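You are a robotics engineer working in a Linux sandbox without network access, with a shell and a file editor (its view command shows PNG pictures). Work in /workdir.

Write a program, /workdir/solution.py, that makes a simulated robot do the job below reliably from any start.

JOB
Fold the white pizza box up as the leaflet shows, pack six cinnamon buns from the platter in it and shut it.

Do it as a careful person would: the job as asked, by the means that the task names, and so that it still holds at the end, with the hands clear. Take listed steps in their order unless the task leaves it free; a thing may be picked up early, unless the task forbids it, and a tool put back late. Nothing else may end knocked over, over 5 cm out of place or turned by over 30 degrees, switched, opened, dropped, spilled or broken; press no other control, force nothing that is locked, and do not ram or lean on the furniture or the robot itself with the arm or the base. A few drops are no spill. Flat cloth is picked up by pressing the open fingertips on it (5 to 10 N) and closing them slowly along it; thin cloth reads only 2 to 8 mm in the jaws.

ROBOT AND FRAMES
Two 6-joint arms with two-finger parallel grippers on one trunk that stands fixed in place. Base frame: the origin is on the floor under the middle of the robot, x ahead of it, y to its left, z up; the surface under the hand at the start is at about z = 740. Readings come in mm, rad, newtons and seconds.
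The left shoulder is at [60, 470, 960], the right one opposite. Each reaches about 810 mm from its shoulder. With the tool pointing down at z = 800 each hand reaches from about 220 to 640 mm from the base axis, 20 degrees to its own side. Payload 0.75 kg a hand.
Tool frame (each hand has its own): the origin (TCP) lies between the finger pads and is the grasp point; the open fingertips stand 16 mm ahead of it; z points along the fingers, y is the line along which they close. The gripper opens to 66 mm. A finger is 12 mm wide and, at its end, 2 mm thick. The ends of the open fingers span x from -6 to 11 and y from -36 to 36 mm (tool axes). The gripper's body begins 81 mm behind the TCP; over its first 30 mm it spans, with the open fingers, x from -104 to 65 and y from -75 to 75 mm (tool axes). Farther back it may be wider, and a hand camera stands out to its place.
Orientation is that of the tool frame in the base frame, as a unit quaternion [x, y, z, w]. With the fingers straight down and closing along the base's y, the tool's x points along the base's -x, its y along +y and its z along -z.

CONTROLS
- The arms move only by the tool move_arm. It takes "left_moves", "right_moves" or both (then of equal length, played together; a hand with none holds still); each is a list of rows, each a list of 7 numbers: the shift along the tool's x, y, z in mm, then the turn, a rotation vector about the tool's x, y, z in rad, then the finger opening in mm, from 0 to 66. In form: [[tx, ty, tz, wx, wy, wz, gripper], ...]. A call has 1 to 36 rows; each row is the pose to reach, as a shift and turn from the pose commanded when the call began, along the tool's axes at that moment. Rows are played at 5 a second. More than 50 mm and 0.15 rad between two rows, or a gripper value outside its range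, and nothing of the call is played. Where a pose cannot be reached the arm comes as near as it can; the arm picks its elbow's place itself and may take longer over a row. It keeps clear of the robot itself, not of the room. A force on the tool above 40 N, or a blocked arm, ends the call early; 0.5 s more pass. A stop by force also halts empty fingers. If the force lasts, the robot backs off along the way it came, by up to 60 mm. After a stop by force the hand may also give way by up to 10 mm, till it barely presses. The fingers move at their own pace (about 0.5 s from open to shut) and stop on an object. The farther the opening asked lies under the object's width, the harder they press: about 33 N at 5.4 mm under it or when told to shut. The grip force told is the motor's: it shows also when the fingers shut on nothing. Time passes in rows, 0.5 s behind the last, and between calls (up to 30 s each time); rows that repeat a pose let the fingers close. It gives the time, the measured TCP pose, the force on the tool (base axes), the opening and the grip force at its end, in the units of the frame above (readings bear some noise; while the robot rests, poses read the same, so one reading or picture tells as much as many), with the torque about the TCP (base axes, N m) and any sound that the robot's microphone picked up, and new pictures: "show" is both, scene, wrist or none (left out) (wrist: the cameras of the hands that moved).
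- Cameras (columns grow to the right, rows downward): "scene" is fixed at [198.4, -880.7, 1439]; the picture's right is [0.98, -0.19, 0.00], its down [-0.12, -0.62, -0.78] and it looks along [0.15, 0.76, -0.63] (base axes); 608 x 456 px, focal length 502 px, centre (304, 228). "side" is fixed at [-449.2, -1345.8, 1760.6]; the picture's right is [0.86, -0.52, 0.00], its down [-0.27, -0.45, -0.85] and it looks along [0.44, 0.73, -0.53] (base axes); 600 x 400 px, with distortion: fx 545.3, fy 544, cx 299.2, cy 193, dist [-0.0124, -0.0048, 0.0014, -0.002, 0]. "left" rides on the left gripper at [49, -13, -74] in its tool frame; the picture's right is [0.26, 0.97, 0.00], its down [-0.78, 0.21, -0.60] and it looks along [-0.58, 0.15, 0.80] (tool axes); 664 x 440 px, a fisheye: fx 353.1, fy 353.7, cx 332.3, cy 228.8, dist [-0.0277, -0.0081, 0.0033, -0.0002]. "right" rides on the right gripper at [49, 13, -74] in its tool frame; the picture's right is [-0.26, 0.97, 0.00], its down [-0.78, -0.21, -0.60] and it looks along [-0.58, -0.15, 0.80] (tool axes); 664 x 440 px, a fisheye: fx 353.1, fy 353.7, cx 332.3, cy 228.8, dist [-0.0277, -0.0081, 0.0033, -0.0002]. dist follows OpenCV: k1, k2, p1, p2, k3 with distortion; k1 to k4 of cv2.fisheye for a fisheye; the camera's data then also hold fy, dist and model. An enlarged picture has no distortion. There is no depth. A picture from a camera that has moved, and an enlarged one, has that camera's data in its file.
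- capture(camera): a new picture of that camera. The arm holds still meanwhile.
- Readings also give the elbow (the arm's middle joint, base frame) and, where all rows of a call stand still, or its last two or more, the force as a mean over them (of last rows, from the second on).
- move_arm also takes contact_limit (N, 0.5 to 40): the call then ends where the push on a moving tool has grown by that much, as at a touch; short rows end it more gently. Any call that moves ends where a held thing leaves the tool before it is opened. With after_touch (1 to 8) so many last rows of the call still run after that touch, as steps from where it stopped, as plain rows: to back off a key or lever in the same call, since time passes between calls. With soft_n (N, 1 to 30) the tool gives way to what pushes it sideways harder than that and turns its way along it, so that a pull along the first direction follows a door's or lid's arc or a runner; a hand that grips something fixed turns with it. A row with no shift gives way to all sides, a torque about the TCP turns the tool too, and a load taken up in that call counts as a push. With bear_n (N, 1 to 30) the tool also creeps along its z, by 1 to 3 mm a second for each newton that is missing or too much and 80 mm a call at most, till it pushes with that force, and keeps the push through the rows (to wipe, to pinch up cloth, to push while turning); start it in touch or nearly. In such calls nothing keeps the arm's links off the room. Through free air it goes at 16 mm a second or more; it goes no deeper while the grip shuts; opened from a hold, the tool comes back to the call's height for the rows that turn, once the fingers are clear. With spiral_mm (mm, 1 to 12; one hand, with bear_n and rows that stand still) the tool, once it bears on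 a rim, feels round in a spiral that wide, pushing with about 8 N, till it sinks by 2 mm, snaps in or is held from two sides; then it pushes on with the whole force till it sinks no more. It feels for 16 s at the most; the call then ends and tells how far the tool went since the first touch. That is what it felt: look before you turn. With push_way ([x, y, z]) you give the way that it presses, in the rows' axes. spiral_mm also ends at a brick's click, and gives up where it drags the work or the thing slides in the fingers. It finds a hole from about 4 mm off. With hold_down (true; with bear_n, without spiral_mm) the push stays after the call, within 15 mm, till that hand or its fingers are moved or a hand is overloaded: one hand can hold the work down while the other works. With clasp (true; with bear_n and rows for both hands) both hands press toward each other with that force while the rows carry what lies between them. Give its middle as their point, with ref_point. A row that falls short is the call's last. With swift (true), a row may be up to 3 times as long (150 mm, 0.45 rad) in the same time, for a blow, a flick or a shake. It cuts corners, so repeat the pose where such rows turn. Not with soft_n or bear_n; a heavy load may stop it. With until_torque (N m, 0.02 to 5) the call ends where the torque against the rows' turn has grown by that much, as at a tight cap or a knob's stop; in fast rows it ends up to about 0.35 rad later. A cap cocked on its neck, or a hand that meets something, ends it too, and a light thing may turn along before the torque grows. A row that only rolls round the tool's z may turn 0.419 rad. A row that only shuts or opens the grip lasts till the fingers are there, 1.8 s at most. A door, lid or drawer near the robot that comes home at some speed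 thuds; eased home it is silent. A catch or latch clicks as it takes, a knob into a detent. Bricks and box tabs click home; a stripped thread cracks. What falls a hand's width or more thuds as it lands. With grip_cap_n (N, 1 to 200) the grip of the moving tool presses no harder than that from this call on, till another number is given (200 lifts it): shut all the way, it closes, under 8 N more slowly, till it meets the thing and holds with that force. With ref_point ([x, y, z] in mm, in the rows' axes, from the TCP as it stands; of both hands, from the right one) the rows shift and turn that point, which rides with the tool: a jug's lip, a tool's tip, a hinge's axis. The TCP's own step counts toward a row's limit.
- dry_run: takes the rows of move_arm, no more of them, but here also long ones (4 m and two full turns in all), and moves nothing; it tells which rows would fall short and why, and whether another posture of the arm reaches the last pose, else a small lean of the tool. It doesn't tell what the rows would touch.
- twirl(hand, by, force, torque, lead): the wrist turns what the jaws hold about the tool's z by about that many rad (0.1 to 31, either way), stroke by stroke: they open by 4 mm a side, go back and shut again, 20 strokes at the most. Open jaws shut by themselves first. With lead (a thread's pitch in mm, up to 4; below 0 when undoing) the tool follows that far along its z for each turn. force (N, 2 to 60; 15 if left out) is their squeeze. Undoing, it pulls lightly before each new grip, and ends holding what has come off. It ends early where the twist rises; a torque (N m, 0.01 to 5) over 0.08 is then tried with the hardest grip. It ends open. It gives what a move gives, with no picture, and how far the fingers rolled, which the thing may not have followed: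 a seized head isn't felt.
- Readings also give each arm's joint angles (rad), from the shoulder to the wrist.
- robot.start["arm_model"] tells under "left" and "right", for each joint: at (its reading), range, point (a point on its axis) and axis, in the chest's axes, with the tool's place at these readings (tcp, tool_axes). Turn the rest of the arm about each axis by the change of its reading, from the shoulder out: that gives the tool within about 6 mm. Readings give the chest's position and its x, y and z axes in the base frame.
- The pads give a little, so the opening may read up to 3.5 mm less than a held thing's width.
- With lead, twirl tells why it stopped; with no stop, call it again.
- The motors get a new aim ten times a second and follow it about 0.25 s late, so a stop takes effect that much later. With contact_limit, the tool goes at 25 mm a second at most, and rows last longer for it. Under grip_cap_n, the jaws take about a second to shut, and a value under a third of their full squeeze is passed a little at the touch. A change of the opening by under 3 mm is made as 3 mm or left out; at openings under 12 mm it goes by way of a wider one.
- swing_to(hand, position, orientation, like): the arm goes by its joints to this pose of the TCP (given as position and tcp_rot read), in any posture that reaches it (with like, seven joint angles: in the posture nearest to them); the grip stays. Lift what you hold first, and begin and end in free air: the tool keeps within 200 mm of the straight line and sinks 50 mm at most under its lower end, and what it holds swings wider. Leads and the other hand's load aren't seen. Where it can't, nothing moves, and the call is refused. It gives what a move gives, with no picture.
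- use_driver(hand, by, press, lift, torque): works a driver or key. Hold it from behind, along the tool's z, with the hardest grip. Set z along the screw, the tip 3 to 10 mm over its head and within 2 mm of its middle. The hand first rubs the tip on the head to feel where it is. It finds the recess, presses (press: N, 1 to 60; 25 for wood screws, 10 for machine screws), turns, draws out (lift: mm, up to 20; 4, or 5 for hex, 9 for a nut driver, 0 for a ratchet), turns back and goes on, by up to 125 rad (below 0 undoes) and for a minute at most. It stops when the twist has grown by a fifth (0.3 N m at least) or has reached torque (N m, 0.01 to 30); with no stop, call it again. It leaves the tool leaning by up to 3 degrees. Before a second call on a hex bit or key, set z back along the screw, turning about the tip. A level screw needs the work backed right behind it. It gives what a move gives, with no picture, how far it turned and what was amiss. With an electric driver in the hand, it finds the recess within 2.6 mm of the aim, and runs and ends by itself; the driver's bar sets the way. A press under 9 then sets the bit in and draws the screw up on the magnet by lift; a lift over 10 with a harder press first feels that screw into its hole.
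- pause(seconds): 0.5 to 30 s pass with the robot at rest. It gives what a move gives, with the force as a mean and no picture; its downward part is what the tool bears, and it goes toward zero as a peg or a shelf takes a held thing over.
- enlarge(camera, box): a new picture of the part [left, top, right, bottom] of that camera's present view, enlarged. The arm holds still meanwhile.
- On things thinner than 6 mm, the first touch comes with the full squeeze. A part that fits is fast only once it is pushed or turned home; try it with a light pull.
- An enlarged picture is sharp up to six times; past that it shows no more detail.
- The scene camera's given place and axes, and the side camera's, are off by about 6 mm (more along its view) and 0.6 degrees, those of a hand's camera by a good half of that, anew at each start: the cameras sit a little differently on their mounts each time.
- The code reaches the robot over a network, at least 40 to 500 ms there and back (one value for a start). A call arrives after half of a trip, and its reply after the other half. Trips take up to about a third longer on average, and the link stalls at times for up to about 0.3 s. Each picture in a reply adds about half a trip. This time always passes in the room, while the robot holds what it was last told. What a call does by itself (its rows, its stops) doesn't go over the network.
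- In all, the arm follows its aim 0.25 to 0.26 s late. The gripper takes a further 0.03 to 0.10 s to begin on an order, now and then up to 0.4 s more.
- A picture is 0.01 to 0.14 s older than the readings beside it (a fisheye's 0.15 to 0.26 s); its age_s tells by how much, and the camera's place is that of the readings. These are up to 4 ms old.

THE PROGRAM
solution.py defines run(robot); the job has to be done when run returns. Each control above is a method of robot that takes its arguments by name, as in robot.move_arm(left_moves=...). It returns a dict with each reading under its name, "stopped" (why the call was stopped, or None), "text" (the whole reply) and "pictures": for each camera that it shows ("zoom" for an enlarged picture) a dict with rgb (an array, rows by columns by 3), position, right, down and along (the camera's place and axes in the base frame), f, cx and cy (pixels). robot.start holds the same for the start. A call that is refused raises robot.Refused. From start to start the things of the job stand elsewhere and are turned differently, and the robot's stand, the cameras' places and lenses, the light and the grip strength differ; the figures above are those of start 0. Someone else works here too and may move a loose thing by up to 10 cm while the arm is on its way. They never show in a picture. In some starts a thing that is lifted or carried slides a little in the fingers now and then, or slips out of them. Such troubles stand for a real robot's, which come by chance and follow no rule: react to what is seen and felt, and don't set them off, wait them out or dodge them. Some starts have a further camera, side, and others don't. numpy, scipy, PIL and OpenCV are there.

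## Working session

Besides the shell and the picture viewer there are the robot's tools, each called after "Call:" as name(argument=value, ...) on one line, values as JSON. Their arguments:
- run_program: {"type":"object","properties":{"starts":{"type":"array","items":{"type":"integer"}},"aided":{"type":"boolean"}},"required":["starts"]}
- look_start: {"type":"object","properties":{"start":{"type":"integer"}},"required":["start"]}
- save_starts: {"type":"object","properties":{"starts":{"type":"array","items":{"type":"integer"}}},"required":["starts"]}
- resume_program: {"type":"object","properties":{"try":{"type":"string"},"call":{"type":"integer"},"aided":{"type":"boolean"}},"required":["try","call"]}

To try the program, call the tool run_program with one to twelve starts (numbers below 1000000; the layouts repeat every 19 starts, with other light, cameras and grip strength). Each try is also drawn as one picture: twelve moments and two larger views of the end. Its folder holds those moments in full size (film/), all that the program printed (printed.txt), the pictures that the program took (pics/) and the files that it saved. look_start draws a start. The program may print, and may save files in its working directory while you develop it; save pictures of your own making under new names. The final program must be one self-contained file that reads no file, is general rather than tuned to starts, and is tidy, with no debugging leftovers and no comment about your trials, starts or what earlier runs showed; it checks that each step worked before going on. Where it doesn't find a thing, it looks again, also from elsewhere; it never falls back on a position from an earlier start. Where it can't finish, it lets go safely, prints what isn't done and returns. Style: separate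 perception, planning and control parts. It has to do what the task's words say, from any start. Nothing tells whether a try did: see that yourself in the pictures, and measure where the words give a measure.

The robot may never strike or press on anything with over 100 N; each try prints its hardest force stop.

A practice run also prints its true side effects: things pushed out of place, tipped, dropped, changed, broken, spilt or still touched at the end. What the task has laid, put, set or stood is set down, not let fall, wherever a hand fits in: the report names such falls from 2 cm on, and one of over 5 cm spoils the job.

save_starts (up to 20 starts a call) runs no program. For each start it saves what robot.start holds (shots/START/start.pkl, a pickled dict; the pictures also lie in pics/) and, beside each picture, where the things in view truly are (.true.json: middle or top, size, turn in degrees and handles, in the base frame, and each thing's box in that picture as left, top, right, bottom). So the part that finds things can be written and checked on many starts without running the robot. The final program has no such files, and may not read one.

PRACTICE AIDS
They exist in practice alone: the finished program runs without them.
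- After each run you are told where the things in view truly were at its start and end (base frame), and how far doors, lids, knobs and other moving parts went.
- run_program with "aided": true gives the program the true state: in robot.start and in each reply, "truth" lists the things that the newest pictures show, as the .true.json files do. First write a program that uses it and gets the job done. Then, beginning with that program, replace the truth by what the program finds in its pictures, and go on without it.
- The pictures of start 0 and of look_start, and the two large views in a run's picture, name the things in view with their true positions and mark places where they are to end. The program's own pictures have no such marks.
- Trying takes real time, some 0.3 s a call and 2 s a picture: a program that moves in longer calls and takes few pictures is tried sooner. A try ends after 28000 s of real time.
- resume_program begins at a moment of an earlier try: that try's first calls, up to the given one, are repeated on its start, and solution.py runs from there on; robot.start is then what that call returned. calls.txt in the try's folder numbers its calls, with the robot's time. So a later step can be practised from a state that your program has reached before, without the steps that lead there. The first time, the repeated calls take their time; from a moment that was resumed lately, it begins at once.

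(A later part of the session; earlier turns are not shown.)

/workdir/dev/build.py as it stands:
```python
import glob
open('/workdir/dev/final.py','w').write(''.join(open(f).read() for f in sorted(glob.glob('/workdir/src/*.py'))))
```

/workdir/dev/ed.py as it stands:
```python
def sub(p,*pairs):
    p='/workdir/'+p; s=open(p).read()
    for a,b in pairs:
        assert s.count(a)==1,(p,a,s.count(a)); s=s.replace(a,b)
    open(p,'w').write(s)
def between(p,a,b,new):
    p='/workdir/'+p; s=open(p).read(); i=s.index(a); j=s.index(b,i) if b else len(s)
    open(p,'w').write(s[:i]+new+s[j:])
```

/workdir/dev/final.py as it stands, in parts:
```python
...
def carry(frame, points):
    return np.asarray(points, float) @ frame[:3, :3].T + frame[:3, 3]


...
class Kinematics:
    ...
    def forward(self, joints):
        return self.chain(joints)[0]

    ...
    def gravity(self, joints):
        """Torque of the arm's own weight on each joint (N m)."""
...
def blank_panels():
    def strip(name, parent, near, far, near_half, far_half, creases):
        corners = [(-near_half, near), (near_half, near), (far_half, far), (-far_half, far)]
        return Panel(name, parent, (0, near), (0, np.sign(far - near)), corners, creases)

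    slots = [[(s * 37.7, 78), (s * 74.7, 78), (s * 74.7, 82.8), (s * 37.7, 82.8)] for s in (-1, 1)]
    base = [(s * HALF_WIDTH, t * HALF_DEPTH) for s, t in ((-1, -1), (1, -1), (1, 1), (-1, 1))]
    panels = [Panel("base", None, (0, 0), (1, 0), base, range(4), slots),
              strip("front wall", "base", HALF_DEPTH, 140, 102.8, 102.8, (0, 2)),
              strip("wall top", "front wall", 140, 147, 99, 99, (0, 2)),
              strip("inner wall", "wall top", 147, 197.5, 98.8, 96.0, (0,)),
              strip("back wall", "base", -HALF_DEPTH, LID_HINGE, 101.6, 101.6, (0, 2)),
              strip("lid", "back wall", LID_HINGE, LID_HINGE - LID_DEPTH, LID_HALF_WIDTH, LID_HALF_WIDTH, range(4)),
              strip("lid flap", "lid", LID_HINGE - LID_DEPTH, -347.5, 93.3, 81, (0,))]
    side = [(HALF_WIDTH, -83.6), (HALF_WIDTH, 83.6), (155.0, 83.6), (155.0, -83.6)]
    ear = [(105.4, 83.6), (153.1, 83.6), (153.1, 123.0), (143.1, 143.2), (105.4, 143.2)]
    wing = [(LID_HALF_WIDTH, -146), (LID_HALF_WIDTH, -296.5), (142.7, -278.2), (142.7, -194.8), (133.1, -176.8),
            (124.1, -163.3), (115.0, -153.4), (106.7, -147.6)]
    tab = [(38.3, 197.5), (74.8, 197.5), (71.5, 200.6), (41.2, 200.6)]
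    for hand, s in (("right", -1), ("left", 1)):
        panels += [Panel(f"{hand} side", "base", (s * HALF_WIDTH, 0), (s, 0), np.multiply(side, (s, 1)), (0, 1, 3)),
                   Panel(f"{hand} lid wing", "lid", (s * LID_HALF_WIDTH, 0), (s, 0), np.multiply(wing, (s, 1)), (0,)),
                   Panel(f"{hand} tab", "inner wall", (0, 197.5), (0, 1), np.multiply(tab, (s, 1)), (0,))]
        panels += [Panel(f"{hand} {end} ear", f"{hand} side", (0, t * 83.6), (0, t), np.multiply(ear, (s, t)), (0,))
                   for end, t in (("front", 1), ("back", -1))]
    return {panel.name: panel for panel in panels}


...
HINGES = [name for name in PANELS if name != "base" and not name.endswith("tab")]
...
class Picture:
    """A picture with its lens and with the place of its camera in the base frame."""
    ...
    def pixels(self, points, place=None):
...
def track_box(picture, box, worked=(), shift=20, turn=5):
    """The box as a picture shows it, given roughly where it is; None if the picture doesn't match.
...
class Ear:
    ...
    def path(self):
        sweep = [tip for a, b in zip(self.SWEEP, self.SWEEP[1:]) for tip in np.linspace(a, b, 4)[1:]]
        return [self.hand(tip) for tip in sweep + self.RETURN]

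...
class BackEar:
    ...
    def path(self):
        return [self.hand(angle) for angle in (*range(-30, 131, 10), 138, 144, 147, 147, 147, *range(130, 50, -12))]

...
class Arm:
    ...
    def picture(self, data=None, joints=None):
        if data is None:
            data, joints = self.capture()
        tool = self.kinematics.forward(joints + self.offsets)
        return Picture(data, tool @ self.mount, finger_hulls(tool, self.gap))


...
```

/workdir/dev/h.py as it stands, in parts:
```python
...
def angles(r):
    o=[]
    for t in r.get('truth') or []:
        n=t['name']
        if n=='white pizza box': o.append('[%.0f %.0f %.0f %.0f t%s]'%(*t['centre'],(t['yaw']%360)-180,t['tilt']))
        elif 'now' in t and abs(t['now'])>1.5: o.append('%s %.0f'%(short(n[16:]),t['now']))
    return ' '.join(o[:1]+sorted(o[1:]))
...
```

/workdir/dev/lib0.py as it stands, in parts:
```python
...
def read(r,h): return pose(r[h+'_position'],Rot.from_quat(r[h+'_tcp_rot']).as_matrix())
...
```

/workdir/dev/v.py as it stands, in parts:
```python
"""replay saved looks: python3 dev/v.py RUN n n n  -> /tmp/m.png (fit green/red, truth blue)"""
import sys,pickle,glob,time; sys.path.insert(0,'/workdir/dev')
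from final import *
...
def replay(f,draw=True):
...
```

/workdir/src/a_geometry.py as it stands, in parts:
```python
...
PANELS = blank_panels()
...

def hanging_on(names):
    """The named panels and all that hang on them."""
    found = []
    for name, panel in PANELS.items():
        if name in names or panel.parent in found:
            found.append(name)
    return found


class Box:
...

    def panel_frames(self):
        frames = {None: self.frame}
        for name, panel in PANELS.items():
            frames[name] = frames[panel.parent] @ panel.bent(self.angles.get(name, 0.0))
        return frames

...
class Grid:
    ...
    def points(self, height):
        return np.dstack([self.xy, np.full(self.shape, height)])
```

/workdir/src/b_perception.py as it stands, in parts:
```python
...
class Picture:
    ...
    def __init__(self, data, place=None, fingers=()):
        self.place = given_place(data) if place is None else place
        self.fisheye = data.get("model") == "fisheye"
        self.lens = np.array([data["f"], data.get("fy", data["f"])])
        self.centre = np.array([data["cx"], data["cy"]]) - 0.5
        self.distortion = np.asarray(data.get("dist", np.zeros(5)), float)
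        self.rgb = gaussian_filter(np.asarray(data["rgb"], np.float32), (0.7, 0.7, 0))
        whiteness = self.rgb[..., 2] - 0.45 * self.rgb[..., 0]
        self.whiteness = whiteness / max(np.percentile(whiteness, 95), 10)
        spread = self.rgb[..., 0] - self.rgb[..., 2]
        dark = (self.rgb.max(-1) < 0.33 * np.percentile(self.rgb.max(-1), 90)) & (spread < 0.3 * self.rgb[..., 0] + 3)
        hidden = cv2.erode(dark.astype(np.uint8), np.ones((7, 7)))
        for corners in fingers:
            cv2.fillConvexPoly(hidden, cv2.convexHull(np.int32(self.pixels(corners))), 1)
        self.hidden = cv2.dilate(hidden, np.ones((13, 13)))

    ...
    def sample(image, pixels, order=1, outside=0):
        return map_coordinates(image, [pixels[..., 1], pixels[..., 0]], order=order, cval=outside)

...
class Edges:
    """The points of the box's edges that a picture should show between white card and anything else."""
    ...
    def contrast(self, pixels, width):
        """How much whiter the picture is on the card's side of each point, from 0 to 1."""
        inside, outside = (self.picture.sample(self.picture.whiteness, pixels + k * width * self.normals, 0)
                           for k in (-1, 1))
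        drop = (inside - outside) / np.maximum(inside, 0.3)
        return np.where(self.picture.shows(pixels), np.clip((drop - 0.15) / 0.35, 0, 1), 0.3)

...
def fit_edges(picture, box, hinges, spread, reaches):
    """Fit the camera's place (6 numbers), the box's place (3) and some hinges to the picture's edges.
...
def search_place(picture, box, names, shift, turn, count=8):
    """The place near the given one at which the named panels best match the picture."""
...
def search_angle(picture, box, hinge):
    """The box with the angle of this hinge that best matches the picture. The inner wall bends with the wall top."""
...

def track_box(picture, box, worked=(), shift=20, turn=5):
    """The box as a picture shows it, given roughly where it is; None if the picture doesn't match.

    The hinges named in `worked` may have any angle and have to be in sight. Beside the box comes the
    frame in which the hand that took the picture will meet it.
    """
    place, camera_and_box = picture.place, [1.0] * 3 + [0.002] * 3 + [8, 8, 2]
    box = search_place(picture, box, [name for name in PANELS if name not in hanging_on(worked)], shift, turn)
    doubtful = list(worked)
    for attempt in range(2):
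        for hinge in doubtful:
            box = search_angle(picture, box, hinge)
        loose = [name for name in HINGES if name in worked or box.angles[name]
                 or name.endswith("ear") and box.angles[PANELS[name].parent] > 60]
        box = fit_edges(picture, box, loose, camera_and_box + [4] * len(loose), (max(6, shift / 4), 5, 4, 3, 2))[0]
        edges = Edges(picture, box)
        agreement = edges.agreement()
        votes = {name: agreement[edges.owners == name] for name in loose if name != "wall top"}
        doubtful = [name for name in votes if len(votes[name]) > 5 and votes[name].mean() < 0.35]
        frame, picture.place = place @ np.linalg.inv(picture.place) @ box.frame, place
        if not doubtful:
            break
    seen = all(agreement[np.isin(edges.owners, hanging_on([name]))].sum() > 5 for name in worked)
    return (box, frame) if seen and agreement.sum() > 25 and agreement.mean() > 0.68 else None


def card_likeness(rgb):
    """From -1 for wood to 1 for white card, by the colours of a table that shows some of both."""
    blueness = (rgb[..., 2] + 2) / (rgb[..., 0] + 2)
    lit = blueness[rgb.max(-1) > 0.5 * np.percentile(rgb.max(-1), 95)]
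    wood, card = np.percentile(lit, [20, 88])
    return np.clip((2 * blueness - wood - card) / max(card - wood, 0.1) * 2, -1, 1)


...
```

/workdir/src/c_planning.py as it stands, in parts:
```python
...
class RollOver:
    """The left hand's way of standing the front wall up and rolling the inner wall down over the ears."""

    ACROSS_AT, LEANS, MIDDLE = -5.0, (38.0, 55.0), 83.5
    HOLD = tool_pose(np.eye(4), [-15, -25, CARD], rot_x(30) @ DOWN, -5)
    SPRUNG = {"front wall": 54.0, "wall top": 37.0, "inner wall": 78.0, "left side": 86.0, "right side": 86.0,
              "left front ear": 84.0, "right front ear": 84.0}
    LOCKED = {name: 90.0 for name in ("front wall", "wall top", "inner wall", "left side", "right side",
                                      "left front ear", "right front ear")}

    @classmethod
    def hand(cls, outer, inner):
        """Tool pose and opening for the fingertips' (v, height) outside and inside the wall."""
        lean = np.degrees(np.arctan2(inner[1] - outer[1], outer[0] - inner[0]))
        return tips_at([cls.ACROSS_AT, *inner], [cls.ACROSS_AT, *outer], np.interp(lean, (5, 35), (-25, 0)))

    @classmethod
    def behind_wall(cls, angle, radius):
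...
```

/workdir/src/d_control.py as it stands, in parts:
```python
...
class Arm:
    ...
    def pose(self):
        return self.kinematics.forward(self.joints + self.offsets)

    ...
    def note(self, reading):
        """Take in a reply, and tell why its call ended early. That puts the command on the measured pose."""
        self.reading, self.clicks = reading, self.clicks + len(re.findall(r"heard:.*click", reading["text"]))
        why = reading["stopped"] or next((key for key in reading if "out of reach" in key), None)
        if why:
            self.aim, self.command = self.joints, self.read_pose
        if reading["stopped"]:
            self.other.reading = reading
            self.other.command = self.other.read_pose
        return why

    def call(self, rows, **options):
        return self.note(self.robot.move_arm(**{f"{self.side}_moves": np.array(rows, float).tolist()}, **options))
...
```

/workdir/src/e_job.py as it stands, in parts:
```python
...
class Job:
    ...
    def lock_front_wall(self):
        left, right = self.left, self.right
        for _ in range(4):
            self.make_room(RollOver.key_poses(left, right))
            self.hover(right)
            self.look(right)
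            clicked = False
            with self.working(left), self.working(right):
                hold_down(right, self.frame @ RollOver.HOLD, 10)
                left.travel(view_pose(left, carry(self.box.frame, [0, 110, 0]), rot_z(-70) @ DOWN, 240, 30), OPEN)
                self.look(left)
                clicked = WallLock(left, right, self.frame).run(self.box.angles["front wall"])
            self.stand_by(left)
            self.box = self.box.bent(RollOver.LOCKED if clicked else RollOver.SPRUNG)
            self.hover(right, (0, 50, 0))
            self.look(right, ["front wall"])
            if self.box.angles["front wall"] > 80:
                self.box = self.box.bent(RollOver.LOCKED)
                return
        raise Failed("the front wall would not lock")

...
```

```bash
cd /workdir && dev/G 78_0 lock; dev/G 78_3 lock;  dev/G 78_8 lock
```

```text
slide left side [ 330. -162.] 4
look 398 r t721 [328 -167 4] d5,4,1 iw 75/83
look 401 r t724 [328 -167 4] d5,4,1 iw 75/83
   rezero l 4,-5,12
  stand_up None l t766 e1,0,2 F-1,7,18 g 30.2 6.2 [330 -165 4] fw 93 iw 75 lfe 102 rbe -2 rfe 100 rs 76 wt 2
  square_sides None l t766 e1,0,2 F-1,7,18 g 30.2 6.2 [330 -165 4] fw 93 iw 75 lfe 102 rbe -2 rfe 100 rs 76 wt 2
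  . 450 l t808 F1,-2,1 g 25.6 21.3 stopped in row 5 (left hand): the held thing left the tool; the commanded pose is now the measured o  [33
  . 458 l t819 F1,-1,1 g 28.6 3.1 stopped in row 1 (left hand): the held thing left the tool; the commanded pose is now the measured o  [333
  . 463 l t824 F-1,1,-0 g 26.9 5.2 stopped in row 1 (left hand): the held thing left the tool; the commanded pose is now the measured o  [33
  . 471 l t835 F-2,2,0 g 17.3 3.7 stopped in row 1 (left hand): the held thing left the tool; the commanded pose is now the measured o  [331
  roll True l t843 e-5,0,-3 F-4,9,9 g 8.8 22.7 [331 -166 4] iw 122 ls 88 rs 88 wt 57
  . 482 l t850 F-0,2,2 g 13.6 0.2 stopped in row 2 (left hand): the held thing left the tool; the commanded pose is now the measured o  [331
  . 483 r t851 F-2,0,-2 g 9.3 0.0 stopped in row 1 (left hand): the held thing left the tool; the commanded pose is now the measured o  [330
  . 484 l t852 F-2,8,1 g 13.6 1.7 stopped in row 1 (left hand): the held thing left the tool; the commanded pose is now the measured o  [330
  seat False l t918 e-4,-6,-6 F5,-13,0 g 15.4 0.1 [335 -170 742 9] iw 119 lbe -8 ls 88 rs 88 wt 57
   rezero l -4,-4,19
look 540 r t933 [333 -174 10] d5,4,0 fw 53/53 wt 36/31 iw 77/81
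slide left side [ 330. -162.] 4
   rezero r -6,6,-2
  stand_up None l t989 e0,0,-7 F-5,21,27 g 31.5 12.4 [324 -169 4] fw 91 iw 86 lfe 93 ls 82 rfe 93 rs 82 wt 31
  square_sides None l t989 e0,0,-7 F-5,21,27 g 31.5 12.4 [324 -169 4] fw 91 iw 86 lfe 93 ls 82 rfe 93 rs 82 wt 31
  . 596 l t1028 F2,-1,1 g 27.4 3.4 stopped in row 5 (left hand): the held thing left the tool; the commanded pose is now the measured o  [32
  . 604 l t1038 F0,-4,1 g 28.2 2.9 stopped in row 2 (left hand): the held thing left the tool; the commanded pose is now the measured o  [32
  . 612 l t1048 F-0,2,0 g 21.1 3.3 stopped in row 1 (left hand): the held thing left the tool; the commanded pose is now the measured o  [32
  . 616 l t1053 F-2,4,0 g 15.4 2.7 stopped in row 1 (left hand): the held thing left the tool; the commanded pose is now the measured o  [32
  . 620 l t1058 F-1,6,1 g 11.4 4.6 stopped in row 1 (left hand): the held thing left the tool; the commanded pose is now the measured o  [32
  roll True l t1060 e-2,0,-2 F-3,8,0 g 9.0 20.9 [327 -171 4] iw 122 ls 88 rs 88 wt 57
  . 626 l t1066 F-2,4,1 g 13.1 0.8 stopped in row 2 (left hand): the held thing left the tool; the commanded pose is now the measured o  [32
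  . 655 l t1107 F-2,12,3 g 14.6 0.1  ['heard: click, click'] [327 -171 742 4] lbe -8 
  seat True l t1109 e-6,2,-5 F-2,10,4 g 14.6 0.0 [327 -171 742 5] lbe -8 
   rezero l -2,-8,20
look 666 r t1124 [328 -179 5] d5,4,0 fw 89/90  
CKPT lock call 667 t1126 real 618 [328 -179 742 5] 
slide left side [ 330. -162.] 4
look 379 r t622 [323 -163 3] d2,2,1 iw 45/85
slide left side [ 330. -162.] 4
look 388 r t636 [322 -163 3] d3,3,1 iw 45/85
slide left side [ 330. -162.] 4
look 397 r t650 [320 -162 3] d3,2,1 iw 45/85
slide left side [ 330. -162.] 4
look 406 r t665 [328 -163 3] d3,3,1 iw 45/85
look 409 r t668 [328 -163 3] d3,3,1 iw 46/85
   rezero l 3,-4,10
look 415 l t678 [330 -161 3] d3,6,1 fw 9/15 iw 49/85
  stand_up None l t704 e0,-1,-1 F2,5,17 g 30.5 6.2 [330 -161 3] fw 93 iw 72 lfe 103 rfe 102 rs 75 wt 3
  square_sides None l t704 e0,-1,-1 F2,5,17 g 30.5 6.2 [330 -161 3] fw 93 iw 72 lfe 103 rfe 102 rs 75 wt 3
  . 458 l t746 F3,-9,3 g 28.6 6.5 stopped in row 2 (left hand): the held thing left the tool; the commanded pose is now the measured o  [330
  . 465 l t755 F3,-8,-1 g 28.8 1.0 stopped in row 2 (left hand): the held thing left the tool; the commanded pose is now the measured o  [33
  roll True l t770 e1,-2,2 F1,-1,12 g 9.1 22.6 [331 -164 3] iw 122 ls 88 rs 88 wt 57
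   rezero r 6,-3,6
  . 501 r t802 F0,1,2 g 0.0 0.1 stopped in row 3 (right hand): the force on the tool passed its limit at 40 N (the readings are from  [329 -
   rezero r 2,1,12
  seat False l t835 e-7,2,-9 F-3,10,0 g 14.6 0.3 [329 -161 742 2] iw 111 ls 88 rs 88 wt 67
   rezero l -5,-4,17
look 538 r t850 [329 -168 1] d4,3,1 fw 55/54
  stand_up None l t886 e-2,2,-10 F1,15,18 g 31.4 10.6 [331 -169 1] fw 91 iw 86 lfe 95 ls 84 rfe 95 rs 84 wt 32
  square_sides None l t886 e-2,2,-10 F1,15,18 g 31.4 10.6 [331 -169 1] fw 91 iw 86 lfe 95 ls 84 rfe 95 rs 84 wt 32
  . 585 l t922 F3,-5,1 g 29.3 1.2 stopped in row 5 (left hand): the held thing left the tool; the commanded pose is now the measured o  [327
  . 605 l t945 F-2,10,-0 g 10.8 3.1 stopped in row 1 (left hand): the held thing left the tool; the commanded pose is now the measured o  [3
  . 606 r t946 F2,2,1 g 10.1 0.2 stopped in row 1 (left hand): the held thing left the tool; the commanded pose is now the measured o  [328 
  . 608 l t949 F1,-5,-1 g 8.9 27.2 stopped in row 2 (left hand): the held thing left the tool; the commanded pose is now the measured o  [33
  roll True l t951 e5,8,-3 F-4,9,7 g 8.6 27.4 [334 -163 742 0] iw 121 rs 88 wt 58
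  . 616 l t957 F2,-4,1 g 13.2 1.7 stopped in row 2 (left hand): the held thing left the tool; the commanded pose is now the measured o  [322
  . 635 r t981 F0,-1,1 g 0.0 0.1 stopped in row 3 (right hand): the force on the tool passed its limit at 40 N (the readings are from  [325 
  . 652 l t1003 F-6,18,2 g 15.1 0.0  ['heard: click, click'] [326 -172 742 4] lbe -6 
   rezero r 5,3,9
  seat True l t1005 e-4,-1,-4 F-5,15,2 g 15.1 0.0 [326 -172 742 4] lbe -6 
   rezero l -3,-6,19
   LOST
   LOST
   LOST
look 670 r t1031 [327 -179 4] d4,7,1 z1.5 a0.0,-0.1 fw 99/90   rfe 85/90 lfe 85/90
CKPT lock call 671 t1033 real 617 [327 -179 742 4] 
slide left side [ 330. -162.] 4
look 383 r t754 [332 -165 4] d-3,4,0 iw 77/86
look 386 r t757 [332 -165 4] d-3,4,0 iw 77/86
   rezero l 3,-4,10
look 392 l t769 [334 -162 4] d-4,3,-0 z1.2 a-0.0,-0.2 iw 79/86
  stand_up None l t805 e-0,-0,0 F-4,6,16 g 29.4 7.4 [334 -162 4] iw 82 lfe 94 rbe -4 rfe 94 rs 76
  square_sides None l t805 e-0,-0,0 F-4,6,16 g 29.4 7.4 [334 -162 4] iw 82 lfe 94 rbe -4 rfe 94 rs 76
  . 437 l t847 F-0,-0,1 g 28.8 3.7 stopped in row 2 (left hand): the held thing left the tool; the commanded pose is now the measured o  [33
  . 440 l t851 F-2,2,1 g 29.7 2.5 stopped in row 2 (left hand): the held thing left the tool; the commanded pose is now the measured o  [334
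  roll True l t872 e-2,-1,1 F5,-14,-0 g 9.0 19.0 [333 -162 5] iw 122 ls 88 rs 88 wt 56
  . 460 l t880 F-0,1,1 g 12.6 0.8 stopped in row 1 (left hand): the held thing left the tool; the commanded pose is now the measured o  [333
  seat False l t949 e-8,1,-6 F-2,11,2 g 15.1 0.2 [334 -159 742 6] iw 120 lbe -9 ls 88 rs 88 wt 55
   rezero l -3,-7,21
look 516 r t964 [334 -168 6] d-3,3,-0 fw 51/52 wt 36/31 iw 78/83
  stand_up None l t1005 e-6,-1,-9 F-3,9,15 g 31.4 8.5 [338 -170 4] fw 91 iw 88 lfe 93 ls 83 rfe 93 rs 83 wt 33
  square_sides None l t1005 e-6,-1,-9 F-3,9,15 g 31.4 8.5 [338 -170 4] fw 91 iw 88 lfe 93 ls 83 rfe 93 rs 83 wt 33
  . 558 l t1041 F1,1,0 g 30.0 0.6 stopped in row 6 (left hand): the held thing left the tool; the commanded pose is now the measured o  [337
  . 570 l t1058 F-3,9,0 g 25.5 3.4 stopped in row 2 (left hand): the held thing left the tool; the commanded pose is now the measured o  [33
  . 575 l t1064 F-1,6,-1 g 21.8 1.5 stopped in row 1 (left hand): the held thing left the tool; the commanded pose is now the measured o  [3
  . 579 l t1070 F-1,4,0 g 15.1 3.8 stopped in row 1 (left hand): the held thing left the tool; the commanded pose is now the measured o  [33
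  roll True l t1079 e-3,-1,0 F-7,12,7 g 9.0 25.0 [338 -171 4] iw 122 ls 88 rs 88 wt 57
  . 590 l t1085 F-3,8,1 g 13.2 1.2 stopped in row 2 (left hand): the held thing left the tool; the commanded pose is now the measured o  [33
  . 607 l t1110 F4,-20,0 g 9.0 14.1 stopped in row 1 (left hand): the force on the tool passed its limit at 40 N (the readings are from   [3
   rezero r 2,3,15
   rezero l 1,-1,11
look 616 r t1123 [338 -175 6] d-3,4,-0 fw 51/52 wt 36/30 iw 78/83
slide left side [ 330. -162.] 4
  stand_up None l t1178 e-7,-0,-9 F-2,12,20 g 31.6 9.6 [332 -166 4] fw 91 iw 87 lfe 93 ls 82 rfe 93 rs 82 wt 30
  square_sides None l t1178 e-7,-0,-9 F-2,12,20 g 31.6 9.6 [332 -166 4] fw 91 iw 87 lfe 93 ls 82 rfe 93 rs 82 wt 30
  . 674 l t1224 F-2,6,1 g 25.8 2.0 stopped in row 1 (left hand): the held thing left the tool; the commanded pose is now the measured o  [33
  . 681 l t1235 F-2,6,-1 g 15.7 3.0 stopped in row 2 (left hand): the held thing left the tool; the commanded pose is now the measured o  [3
  roll True l t1242 e-1,-0,-0 F4,-9,-6 g 9.0 25.4 [332 -167 5] iw 122 ls 88 rs 88 wt 58
  . 690 l t1248 F-0,0,1 g 13.2 0.9 stopped in row 2 (left hand): the held thing left the tool; the commanded pose is now the measured o  [33
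  . 712 l t1280 F-2,11,3 g 14.8 0.0  ['heard: click, click'] [332 -167 742 5] lbe -9 
  seat True l t1282 e-7,1,-6 F-2,11,2 g 14.8 0.0 [332 -167 742 5] lbe -9 wt 90
   rezero l -3,-6,21
   LOST
   LOST
   LOST
look 729 r t1310 [335 -183 5] d-3,2,0 fw 89/90
CKPT lock call 730 t1313 real 871 [335 -183 742 5] 
```

```bash
cd /workdir && ls runs/078_start3 | grep -v pkl; sed -n '128p;139p;458p;501p' runs/078_start3/calls.txt | cut -c1-600; cat runs/074*/log.txt | cut -c1-420
```

```text
calls.txt
film
film.png
log.txt
pics
printed.txt
solution.py
128 203.2 s move_arm
139 220.1 s move_arm
458 745.5 s move_arm
501 801.5 s move_arm
R [276.7, 85.0, 1066.7] [435.0, -196.1, 1036.7] [-13.1, -8.6, -5.8] None
pause [276.7, 85.0, 1066.6] [435.2, -195.9, 1036.9] [-11.4, -7.9, -5.4] None
L [275.7, 86.3, 793.2] [435.4, -195.8, 1037.1] [-10.4, -7.6, -5.0] None
L stop [275.2, 83.5, 757.1] [435.7, -195.5, 1037.6] [2.0, 1.0, 0.7] stopped in row 16 (left hand): the force on the tool passed its limit at 51 N (the readings are from after the stop); the commanded pose is now the measured one
pause [275.1, 84.0, 757.1] [435.6, -195.4, 1037.6] [0.7, 0.6, 1.4] None
R zero [275.1, 84.1, 757.1] [435.6, -195.5, 1037.5] [1.0, 0.6, 0.1] None
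R 0.1 [275.1, 84.3, 757.1] [435.6, -195.5, 1037.5] [0.7, 0.0, 0.5] None
L up [272.7, 89.1, 828.3] [435.5, -195.5, 1037.5] [0.9, 0.6, 0.2] None
```

```bash
cd /workdir && cat > /tmp/e.py <<'EOF'
import sys; sys.path.insert(0,'/workdir/dev')
from ed import *
sub('src/d_control.py',('''        """Take in a reply, and tell why its call ended early. That puts the command on the measured pose."""''','''        """Take in a reply, and tell why its call ended early. After a stop the robot holds both hands where they are."""'''),
('''        if why:
            self.aim, self.command = self.joints, self.read_pose
        if reading["stopped"]:
            self.other.reading = reading
            self.other.command = self.other.read_pose
        return why
''','''        if why:
            self.aim = self.joints
            self.hold_still()
        if reading["stopped"]:
            self.other.reading = reading
            self.other.hold_still()
        return why

    def hold_still(self):
        self.way = np.zeros(6)
        self.command = self.kinematics.forward(self.joints - self.SAG * self.kinematics.gravity(self.joints))
'''))
EOF
python3 /tmp/e.py; cat dev/v.py; ls runs/078_start*/lost* | wc -l; ls runs/078_start8/lost* runs/078_start3/lost* runs/078_start0/lost*| sed 's/runs.078_start//' | tr '\n' ' '
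```

```text
"""replay saved looks: python3 dev/v.py RUN n n n  -> /tmp/m.png (fit green/red, truth blue)"""
import sys,pickle,glob,time; sys.path.insert(0,'/workdir/dev')
from final import *
from PIL import Image
short=lambda n:''.join(w[0] for w in n.split())
def replay(f,draw=True):
    data,place,fingers,box,a,T=pickle.load(open(f,'rb')); a=tuple([list(x[0])[:1] if len(x) and isinstance(x[0],dict) else x for x in a[:1]])+a[1:]; p=Picture(data,place,fingers); t=time.time(); r=track_box(p,box,*a); t=time.time()-t
    b=r[0] if r else box; T=T or box
    txt='%s %.1fs %s d%.0f,%.0f,%.0f z%.1f '%(f[-7:-4],t,'' if r else 'LOST',b.x-T.x,b.y-T.y,b.yaw-T.yaw,r[1][2,3]-740 if r else 0)+' '.join('%s %.0f/%.0f'%(short(n),b.angles[n],T.angles[n]) for n in HINGES if abs(b.angles[n]-T.angles[n])>3.5)
    if not draw: return txt,None
    if r: p.place=b.frame@np.linalg.inv(r[1])@place
    E=Edges(p,b); ag=E.agreement(); im=np.ascontiguousarray(data['rgb']).copy()
    for q,g in zip(E.pixels,ag): cv2.circle(im,(int(q[0]*16),int(q[1]*16)),22,(0,200,0) if g else (255,0,0),-1,cv2.LINE_AA,4)
    return txt+' n%d %.2f'%(len(ag),ag.mean()),im
if __name__=='__main__':
    run=glob.glob('/workdir/runs/%s*'%sys.argv[1])[0]
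    if len(sys.argv)==2:
        for f in sorted(glob.glob(run+'/look*.pkl')): print(replay(f,False)[0])
        sys.exit()
    ims=[]
    for n in sys.argv[2:]:
        txt,im=replay(glob.glob(run+'/lo*%s.pkl'%n.zfill(3))[0]); print(txt); ims.append(im)
    if len(ims)%2 and len(ims)>1: ims.append(ims[0]*0)
    Image.fromarray(np.vstack([np.hstack(ims[i:i+2]) for i in range(0,len(ims),2)])).save('/tmp/m.png')
23
0/lost50978.pkl 3/lost50982.pkl 3/lost51223.pkl 3/lost52098.pkl 3/lost52101.pkl 3/lost52104.pkl 3/lost52661.pkl 3/lost52668.pkl 3/lost52671.pkl 3/lost52681.pkl 3/lost52685.pkl 3/lost52695.pkl 3/lost52698.pkl 8/lost51287.pkl 8/lost51294.pkl 8/lost51296.pkl 8/lost51304.pkl 8/lost51306.pkl 8/lost51313.pkl 8/lost51371.pkl 8/lost52489.pkl 8/lost52493.pkl 8/lost52495.pkl 
```

```bash
cd /workdir && python3 dev/v.py 078_start8 1126 51287 51304 52489 && cp /tmp/m.png /tmp/m1.png && dev/G 78_8 ears
```

```text
126 0.6s  d3,-11,-0 z-0.1 wt 84/88 l 1/13 rs 83/89 ls 94/89 n156 0.71
287 0.9s LOST d0,0,0 z0.0  n235 0.40
304 0.7s LOST d0,0,0 z0.0  n293 0.48
489 0.8s LOST d0,0,0 z0.0  n80 0.00
   down e-0.0,0.8,0.1 F24 h3.4,7.0
   LOST
   LOST
   LOST
   LOST
   LOST
   LOST
look 234 r t461 [448 -226 -1] d-2,3,0 rfe 71/70
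   down e1.1,-1.3,-0.1 F24 h3.4,7.0
look 245 r t487 [446 -228 0] d-2,3,-0 rfe 74/74
   down e0.4,-1.8,0.5 F23 h3.9,7.7
   LOST
look 259 r t516 [445 -230 0] d-3,4,-0 lfe 69/70
   down e-0.6,0.4,0.7 F24 h3.8,7.5
look 271 r t542 [444 -231 0] d-3,3,-0 lfe 72/72
CKPT ears call 272 t545 real 148 [444 -231 742 0] lfe 72 ls 67 rfe 74 rs 72
```

View /tmp/m1.png

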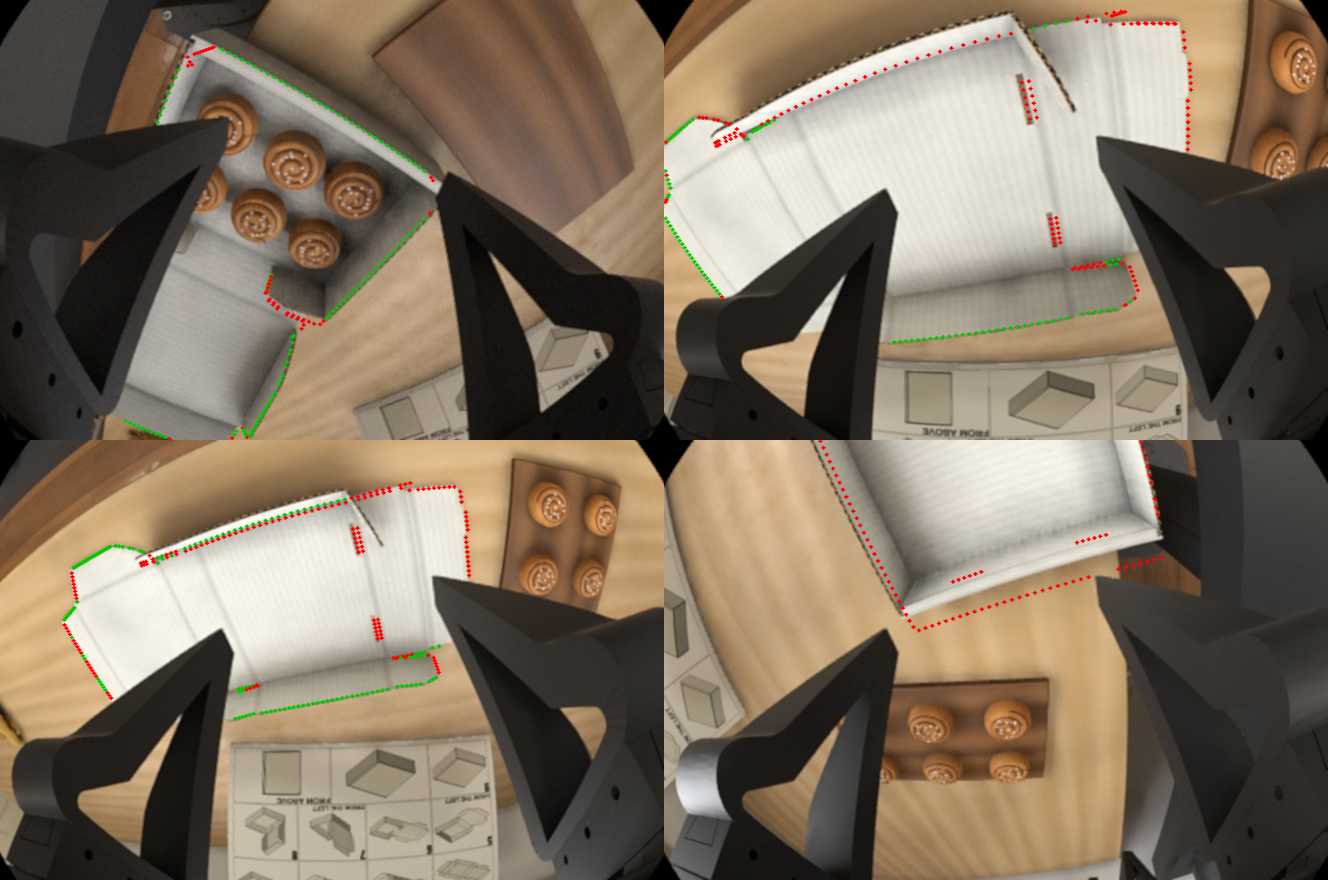

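```bash
cd /workdir && cat > dev/t_look.py <<'EOF'
"""regression on saved looks: python3 dev/t_look.py [run prefixes]"""
import os; os.environ['OMP_NUM_THREADS']=os.environ['OPENBLAS_NUM_THREADS']='1'
import sys,pickle,glob,time; sys.path.insert(0,'/workdir/dev')
from final import *
from multiprocessing import Pool
cv2.setNumThreads(1)
short=lambda n:''.join(w[0] for w in n.split())
def items(pre):
    for d in sorted(d for p in pre for d in glob.glob('/workdir/runs/%s*'%p)):
        fs=sorted(glob.glob(d+'/lo[os]*.pkl'),key=os.path.getmtime); last=None
        looks=sorted(glob.glob(d+'/look*.pkl'))
        for f in fs: yield d[14:].replace('_start','_'),f
def one(it):
    tag,f=it; data,place,fingers,box,a,T=pickle.load(open(f,'rb'))
    if T is None:
        best=None
        for g in glob.glob(os.path.dirname(f)+'/look*.pkl'):
            x=pickle.load(open(g,'rb')); s=sum(abs(x[3].angles[k]-box.angles[k]) for k in HINGES)
            if best is None or s<best[0]: best=(s,x[5])
        T=best[1] if best and best[0]<1e-6 else None
    if len(a)>1: return None
    p=Picture(data,place,fingers); t=time.time(); r=track_box(p,box,*a); t=time.time()-t
    return tag,os.path.basename(f)[2:-4].replace('ok',''),r and r[0],T,a[0] if a else (),t,'R' if p.pixels(carry(place,[[0,0,100]]))[0,0]<0 else '',r and r[1]
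if __name__=='__main__':
    with Pool(2) as P: R=[r for r in P.map(one,list(items(sys.argv[1:] or ['078']))) if r]
    bad=0; errs=[]
    for tag in sorted({r[0] for r in R}):
        rs=[r for r in R if r[0]==tag]; D=np.array([[r[2].x-r[3].x,r[2].y-r[3].y] for r in rs if r[2] and r[3]]); med=np.median(D,0) if len(D) else 0; o=[]
        for _,n,b,T,w,t,_,F in rs:
            if b is None: o.append(n+':LOST'); continue
            if T is None: o.append(n+':ok?[%.0f %.0f]'%(b.x,b.y)); continue
            d=np.array([b.x-T.x,b.y-T.y])-med; e=['d%.0f,%.0f'%tuple(d)] if np.linalg.norm(d)>4.5 else []
            ang=lambda B,k:B.angles[k]+(B.angles['wall top'] if k=='inner wall' else 0)
            e+=['%s %.0f/%.0f'%(short(k),ang(b,k),ang(T,k)) for k in w if abs(ang(b,k)-ang(T,k))>5]; errs+=[ang(b,k)-ang(T,k) for k in w]
            if e: o.append(n+':'+' '.join(e))
        bad+=len(o)
        if o: print(tag,len(rs),' | '.join(o))
    print('bad',bad,'of',len(R),'median angle err %.1f'%np.median(np.abs(errs)),'time %.1f'%np.mean([r[5] for r in R]))
EOF
python3 dev/build.py; ls runs/*/look*.pkl | wc -l; python3 dev/t_look.py 078 077 069 061 059 04
```

```text
368
041_12 17 340:iw 87/153 | 378:fw 16/23 | st34807:d-9,2
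042_12 25 st35142:LOST | st35191:LOST | 431:d-7,-1
044_12 3 276:rs 75/82
059_12 18 st40045:LOST | 698:llw 10/0 | 724:llw 10/0 | 748:llw 9/1 | 772:llw 9/1
069_12 16 829:bw 31/0
078_0 49 069:ls 12/24 | st50978:LOST | 276:lfe 92/67 | 923:bw 23/0
078_3 51 st50982:LOST | st51223:LOST | 260:lfe 93/68 | st52098:LOST | 864:lf 1/25 | st52661:LOST
078_8 50 st51287:LOST | st51371:LOST | st52489:LOST | 816:llw 13/26 | 938:lf 15/24 | 982:bw 27/-0 | 1126:d5,-14
bad 30 of 262 median angle err 0.5 time 0.4
```

```bash
cd /workdir && python3 - <<'EOF'
import sys,glob; sys.path.insert(0,'dev')
from v import *
ims=[]
for r,n in (('0','276'),('0','50978'),('3','864'),('3','52661')):
    txt,im=replay(glob.glob('runs/078_start%s/lo*%s.pkl'%(r,n))[0]); print(txt); ims.append(im)
Image.fromarray(np.vstack([np.hstack(ims[i:i+2]) for i in range(0,len(ims),2)])).save('/tmp/m.png')
EOF
```

```text
276 0.7s  d5,4,1 z0.6 lfe 92/67 n147 0.80
978 0.7s LOST d0,0,0 z0.0  n111 0.15
864 0.4s  d6,6,1 z0.2 wt 88/81 iw 90/98 lf 1/25 n49 0.84
661 1.4s LOST d0,0,0 z0.0  n208 0.03
```

View /tmp/m.png

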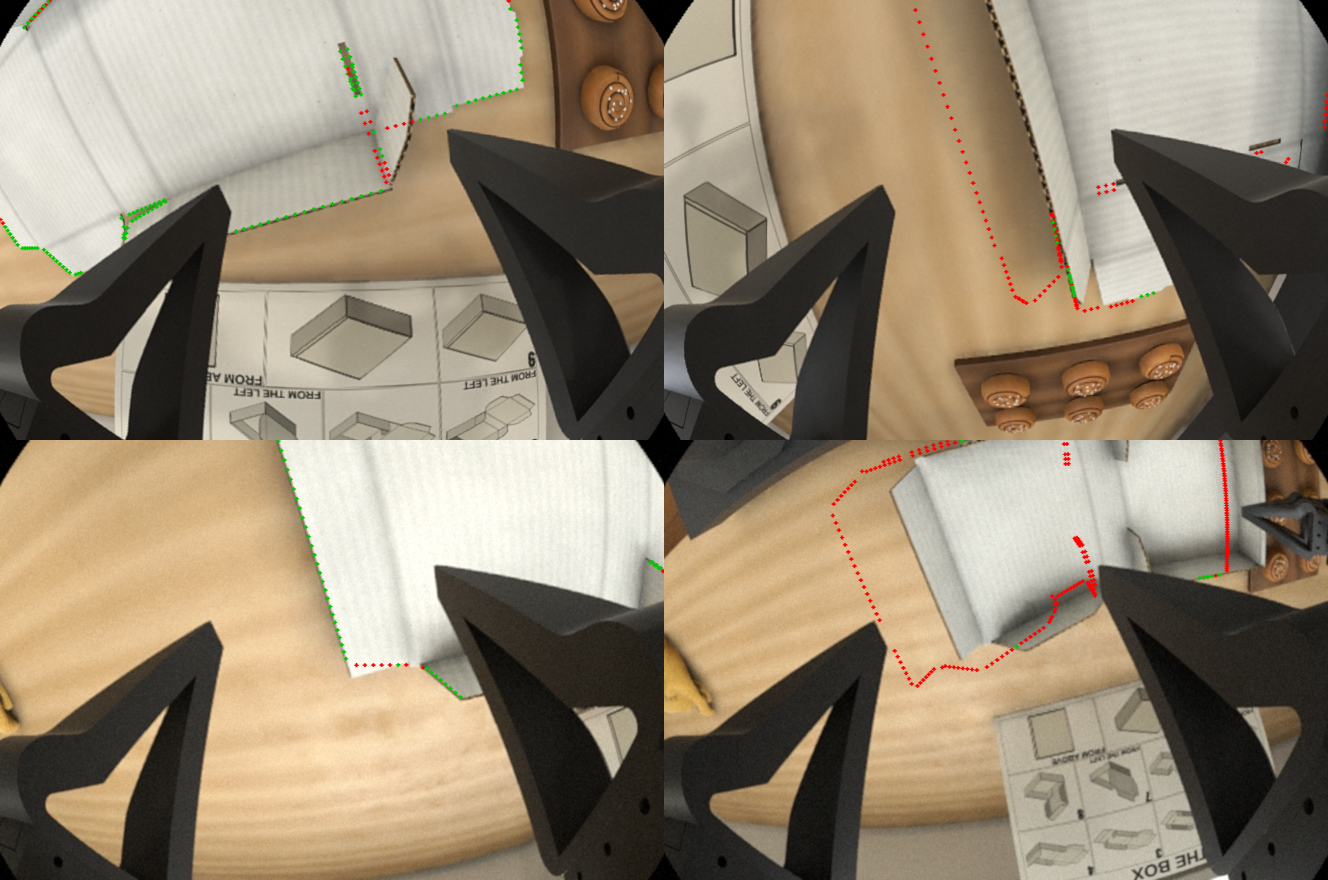

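```bash
cd /workdir && cp src/b_perception.py /tmp/b_old.py && cat > /tmp/e.py <<'EOF'
import sys; sys.path.insert(0,'/workdir/dev')
from ed import *
between('src/b_perception.py','def track_box(','def card_likeness','''def fit_box(picture, box, worked):
    """Fit the box's place and angles from a rough start. Returns the box, its frame, and each panel's agreeing points."""
    place, camera_and_box = picture.place, [1.0] * 3 + [0.002] * 3 + [8, 8, 2]
    doubtful = [PANELS[name].parent for name in worked if name.endswith("front ear")] + list(worked)
    for attempt in range(2):
        for hinge in doubtful:
            box = search_angle(picture, box, hinge)
        loose = [name for name in HINGES if name in worked or box.is_loose(name)]
        box = fit_edges(picture, box, loose, camera_and_box + [4] * len(loose), (6, 5, 4, 3, 2))[0]
        edges = Edges(picture, box)
        agreement = edges.agreement()
        votes = {name: agreement[edges.owners == name] for name in PANELS}
        doubtful = [name for name in loose if name != "wall top"
                    and (name in worked or len(votes[name]) > 5 and votes[name].mean() < 0.35)]
        frame, picture.place = place @ np.linalg.inv(picture.place) @ box.frame, place
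        if not doubtful:
            break
    return box, frame, votes


def track_box(picture, box, worked=(), shift=20, turn=5):
    """The box as a picture shows it, given roughly where it is; None if the picture doesn't match.

    The hinges named in `worked` may have any angle and have to be in sight. Beside the box comes the
    frame in which the hand that took the picture will meet it.
    """
    starts = [box]
    for names in ([name for name in PANELS if name not in hanging_on(worked)], PANELS)[:1 + bool(worked)]:
        start = search_place(picture, box, names, shift, turn)
        if all(np.hypot(start.x - other.x, start.y - other.y) + 2 * abs(start.yaw - other.yaw) > 5 for other in starts):
            starts.append(start)
    box, frame, votes = max((fit_box(picture, start, worked) for start in starts),
                            key=lambda fit: np.sum(np.concatenate(list(fit[2].values())) - 0.5))
    agreement = np.concatenate(list(votes.values()))
    seen = all(sum(votes[name].sum() for name in hanging_on([hinge])) > 5 for hinge in worked)
    return (box, frame) if seen and agreement.sum() > 45 and agreement.mean() > 0.68 else None


''')
sub('src/a_geometry.py',('''    def panel_frames(self):''','''    def is_loose(self, hinge):
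        """Whether a crease may have moved by itself: not while it is flat, nor once the front wall has locked it."""
        if self.angles["wall top"] > 75 and hinge in LOCKED:
            return False
        return bool(self.angles[hinge]) or hinge.endswith("ear") and self.angles[PANELS[hinge].parent] > 60

    def panel_frames(self):'''),
('''

def hanging_on(names):''','''LOCKED = {"front wall": 89.5, "wall top": 86.0, "inner wall": 93.5, "left side": 89.0, "right side": 89.0,
          "left front ear": 89.5, "right front ear": 89.5}


def hanging_on(names):'''))
sub('src/c_planning.py',('''    LOCKED = {name: 90.0 for name in ("front wall", "wall top", "inner wall", "left side", "right side",
                                      "left front ear", "right front ear")}
''',''))
s=open('/workdir/src/e_job.py').read().replace('RollOver.LOCKED','LOCKED'); open('/workdir/src/e_job.py','w').write(s)
EOF
python3 /tmp/e.py; sed -i 's/RollOver.LOCKED/LOCKED/' dev/t_plan.py; python3 dev/build.py; python3 dev/t_look.py 078 077 069 061 059 04
```

```text
041_12 17 340:iw 87/153 | 352:LOST | 378:fw 15/23
042_12 25 st35191:LOST
059_12 18 st40045:LOST | 698:llw 13/0 | 736:llw 13/1 | 748:llw 11/1 | 760:llw 11/1 | 784:llw 7/1
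069_12 16 690:llw 35/29 | 829:bw 34/0
078_0 49 st50978:LOST | 871:d6,0 lf 7/25 | 923:bw 21/0
078_3 51 343:fw 10/18 | 784:d-6,0 | st52661:LOST
078_8 50 st51371:LOST | 938:d5,1 lf 9/24 | 982:bw 28/-0 | 1158:LOST
bad 22 of 262 median angle err 0.4 time 1.1
```

```bash
cd /workdir && cp src/b_perception.py /tmp/b_1.py && cat > /tmp/e.py <<'EOF'
import sys; sys.path.insert(0,'/workdir/dev')
from ed import *
sub('src/b_perception.py',('''        self.whiteness = whiteness / max(np.percentile(whiteness, 95), 10)
''','''        self.whiteness = whiteness / max(np.percentile(whiteness, 95), 10)
        self.paleness = self.whiteness / np.clip(self.rgb[..., 0] / np.percentile(self.rgb[..., 0], 95), 0.45, 1)
'''),
('self.picture.sample(self.picture.whiteness, pixels + k * width * self.normals, 0)','self.picture.sample(self.picture.paleness, pixels + k * width * self.normals, 0)'))
EOF
python3 /tmp/e.py; python3 dev/build.py; python3 dev/t_look.py 078 077 069 061 059 04;  python3 dev/v.py 078_start3 379 370 343 325; ls runs/078_start3/look3* | tr '\n' ' ' | sed 's/runs.078_start3.//g'; dev/G 78_3 square
```

```text
041_12 17 340:iw 87/153 | 352:LOST | 378:fw 1/23
042_12 25 st35191:LOST
059_12 18 st40045:LOST | 635:lf 9/24 | 698:llw 13/0 | 736:llw 13/1 | 748:llw 11/1 | 760:llw 11/1 | 784:llw 7/1
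061_12 25 677:lf 11/24
069_12 16 690:llw 35/29 | 829:bw 34/0
078_0 49 st50978:LOST | 871:d6,0 lf 7/25 | 923:bw 21/0
078_3 51 538:LOST | 784:d-6,0 | 864:lf 8/25 | st52661:LOST
078_8 50 st51371:LOST | 938:d5,1 lf 8/24 | 982:bw 28/-0 | 1158:LOST
bad 25 of 262 median angle err 0.4 time 1.2
379 0.4s  d2,2,1 z-0.1 wt 42/1 iw 45/85 n141 0.86
look307.pkl look317.pkl look324.pkl look328.pkl look343.pkl look347.pkl look361.pkl look364.pkl look379.pkl look388.pkl look397.pkl look 347 r t569 [351 -215 0] d4,4,1 iw 45/85
slide left side [ 390. -198.] 0
look 361 r t594 [382 -202 -1] d3,4,1 iw 45/85
look 364 r t596 [382 -202 -1] d3,4,1 iw 45/85
CKPT square call 370 t608 real 45 [382 -200 742 0] fw 14 iw 85 lfe 67 rfe 72 rs 82Traceback (most recent call last):
  File "/workdir/dev/v.py", line 22, in <module>
    txt,im=replay(glob.glob(run+'/lo*%s.pkl'%n.zfill(3))[0]); print(txt); ims.append(im)
                  ~~~~~~~~~~~~~~~~~~~~~~~~~~~~~~~~~~~~~~^^^
IndexError: list index out of range
```

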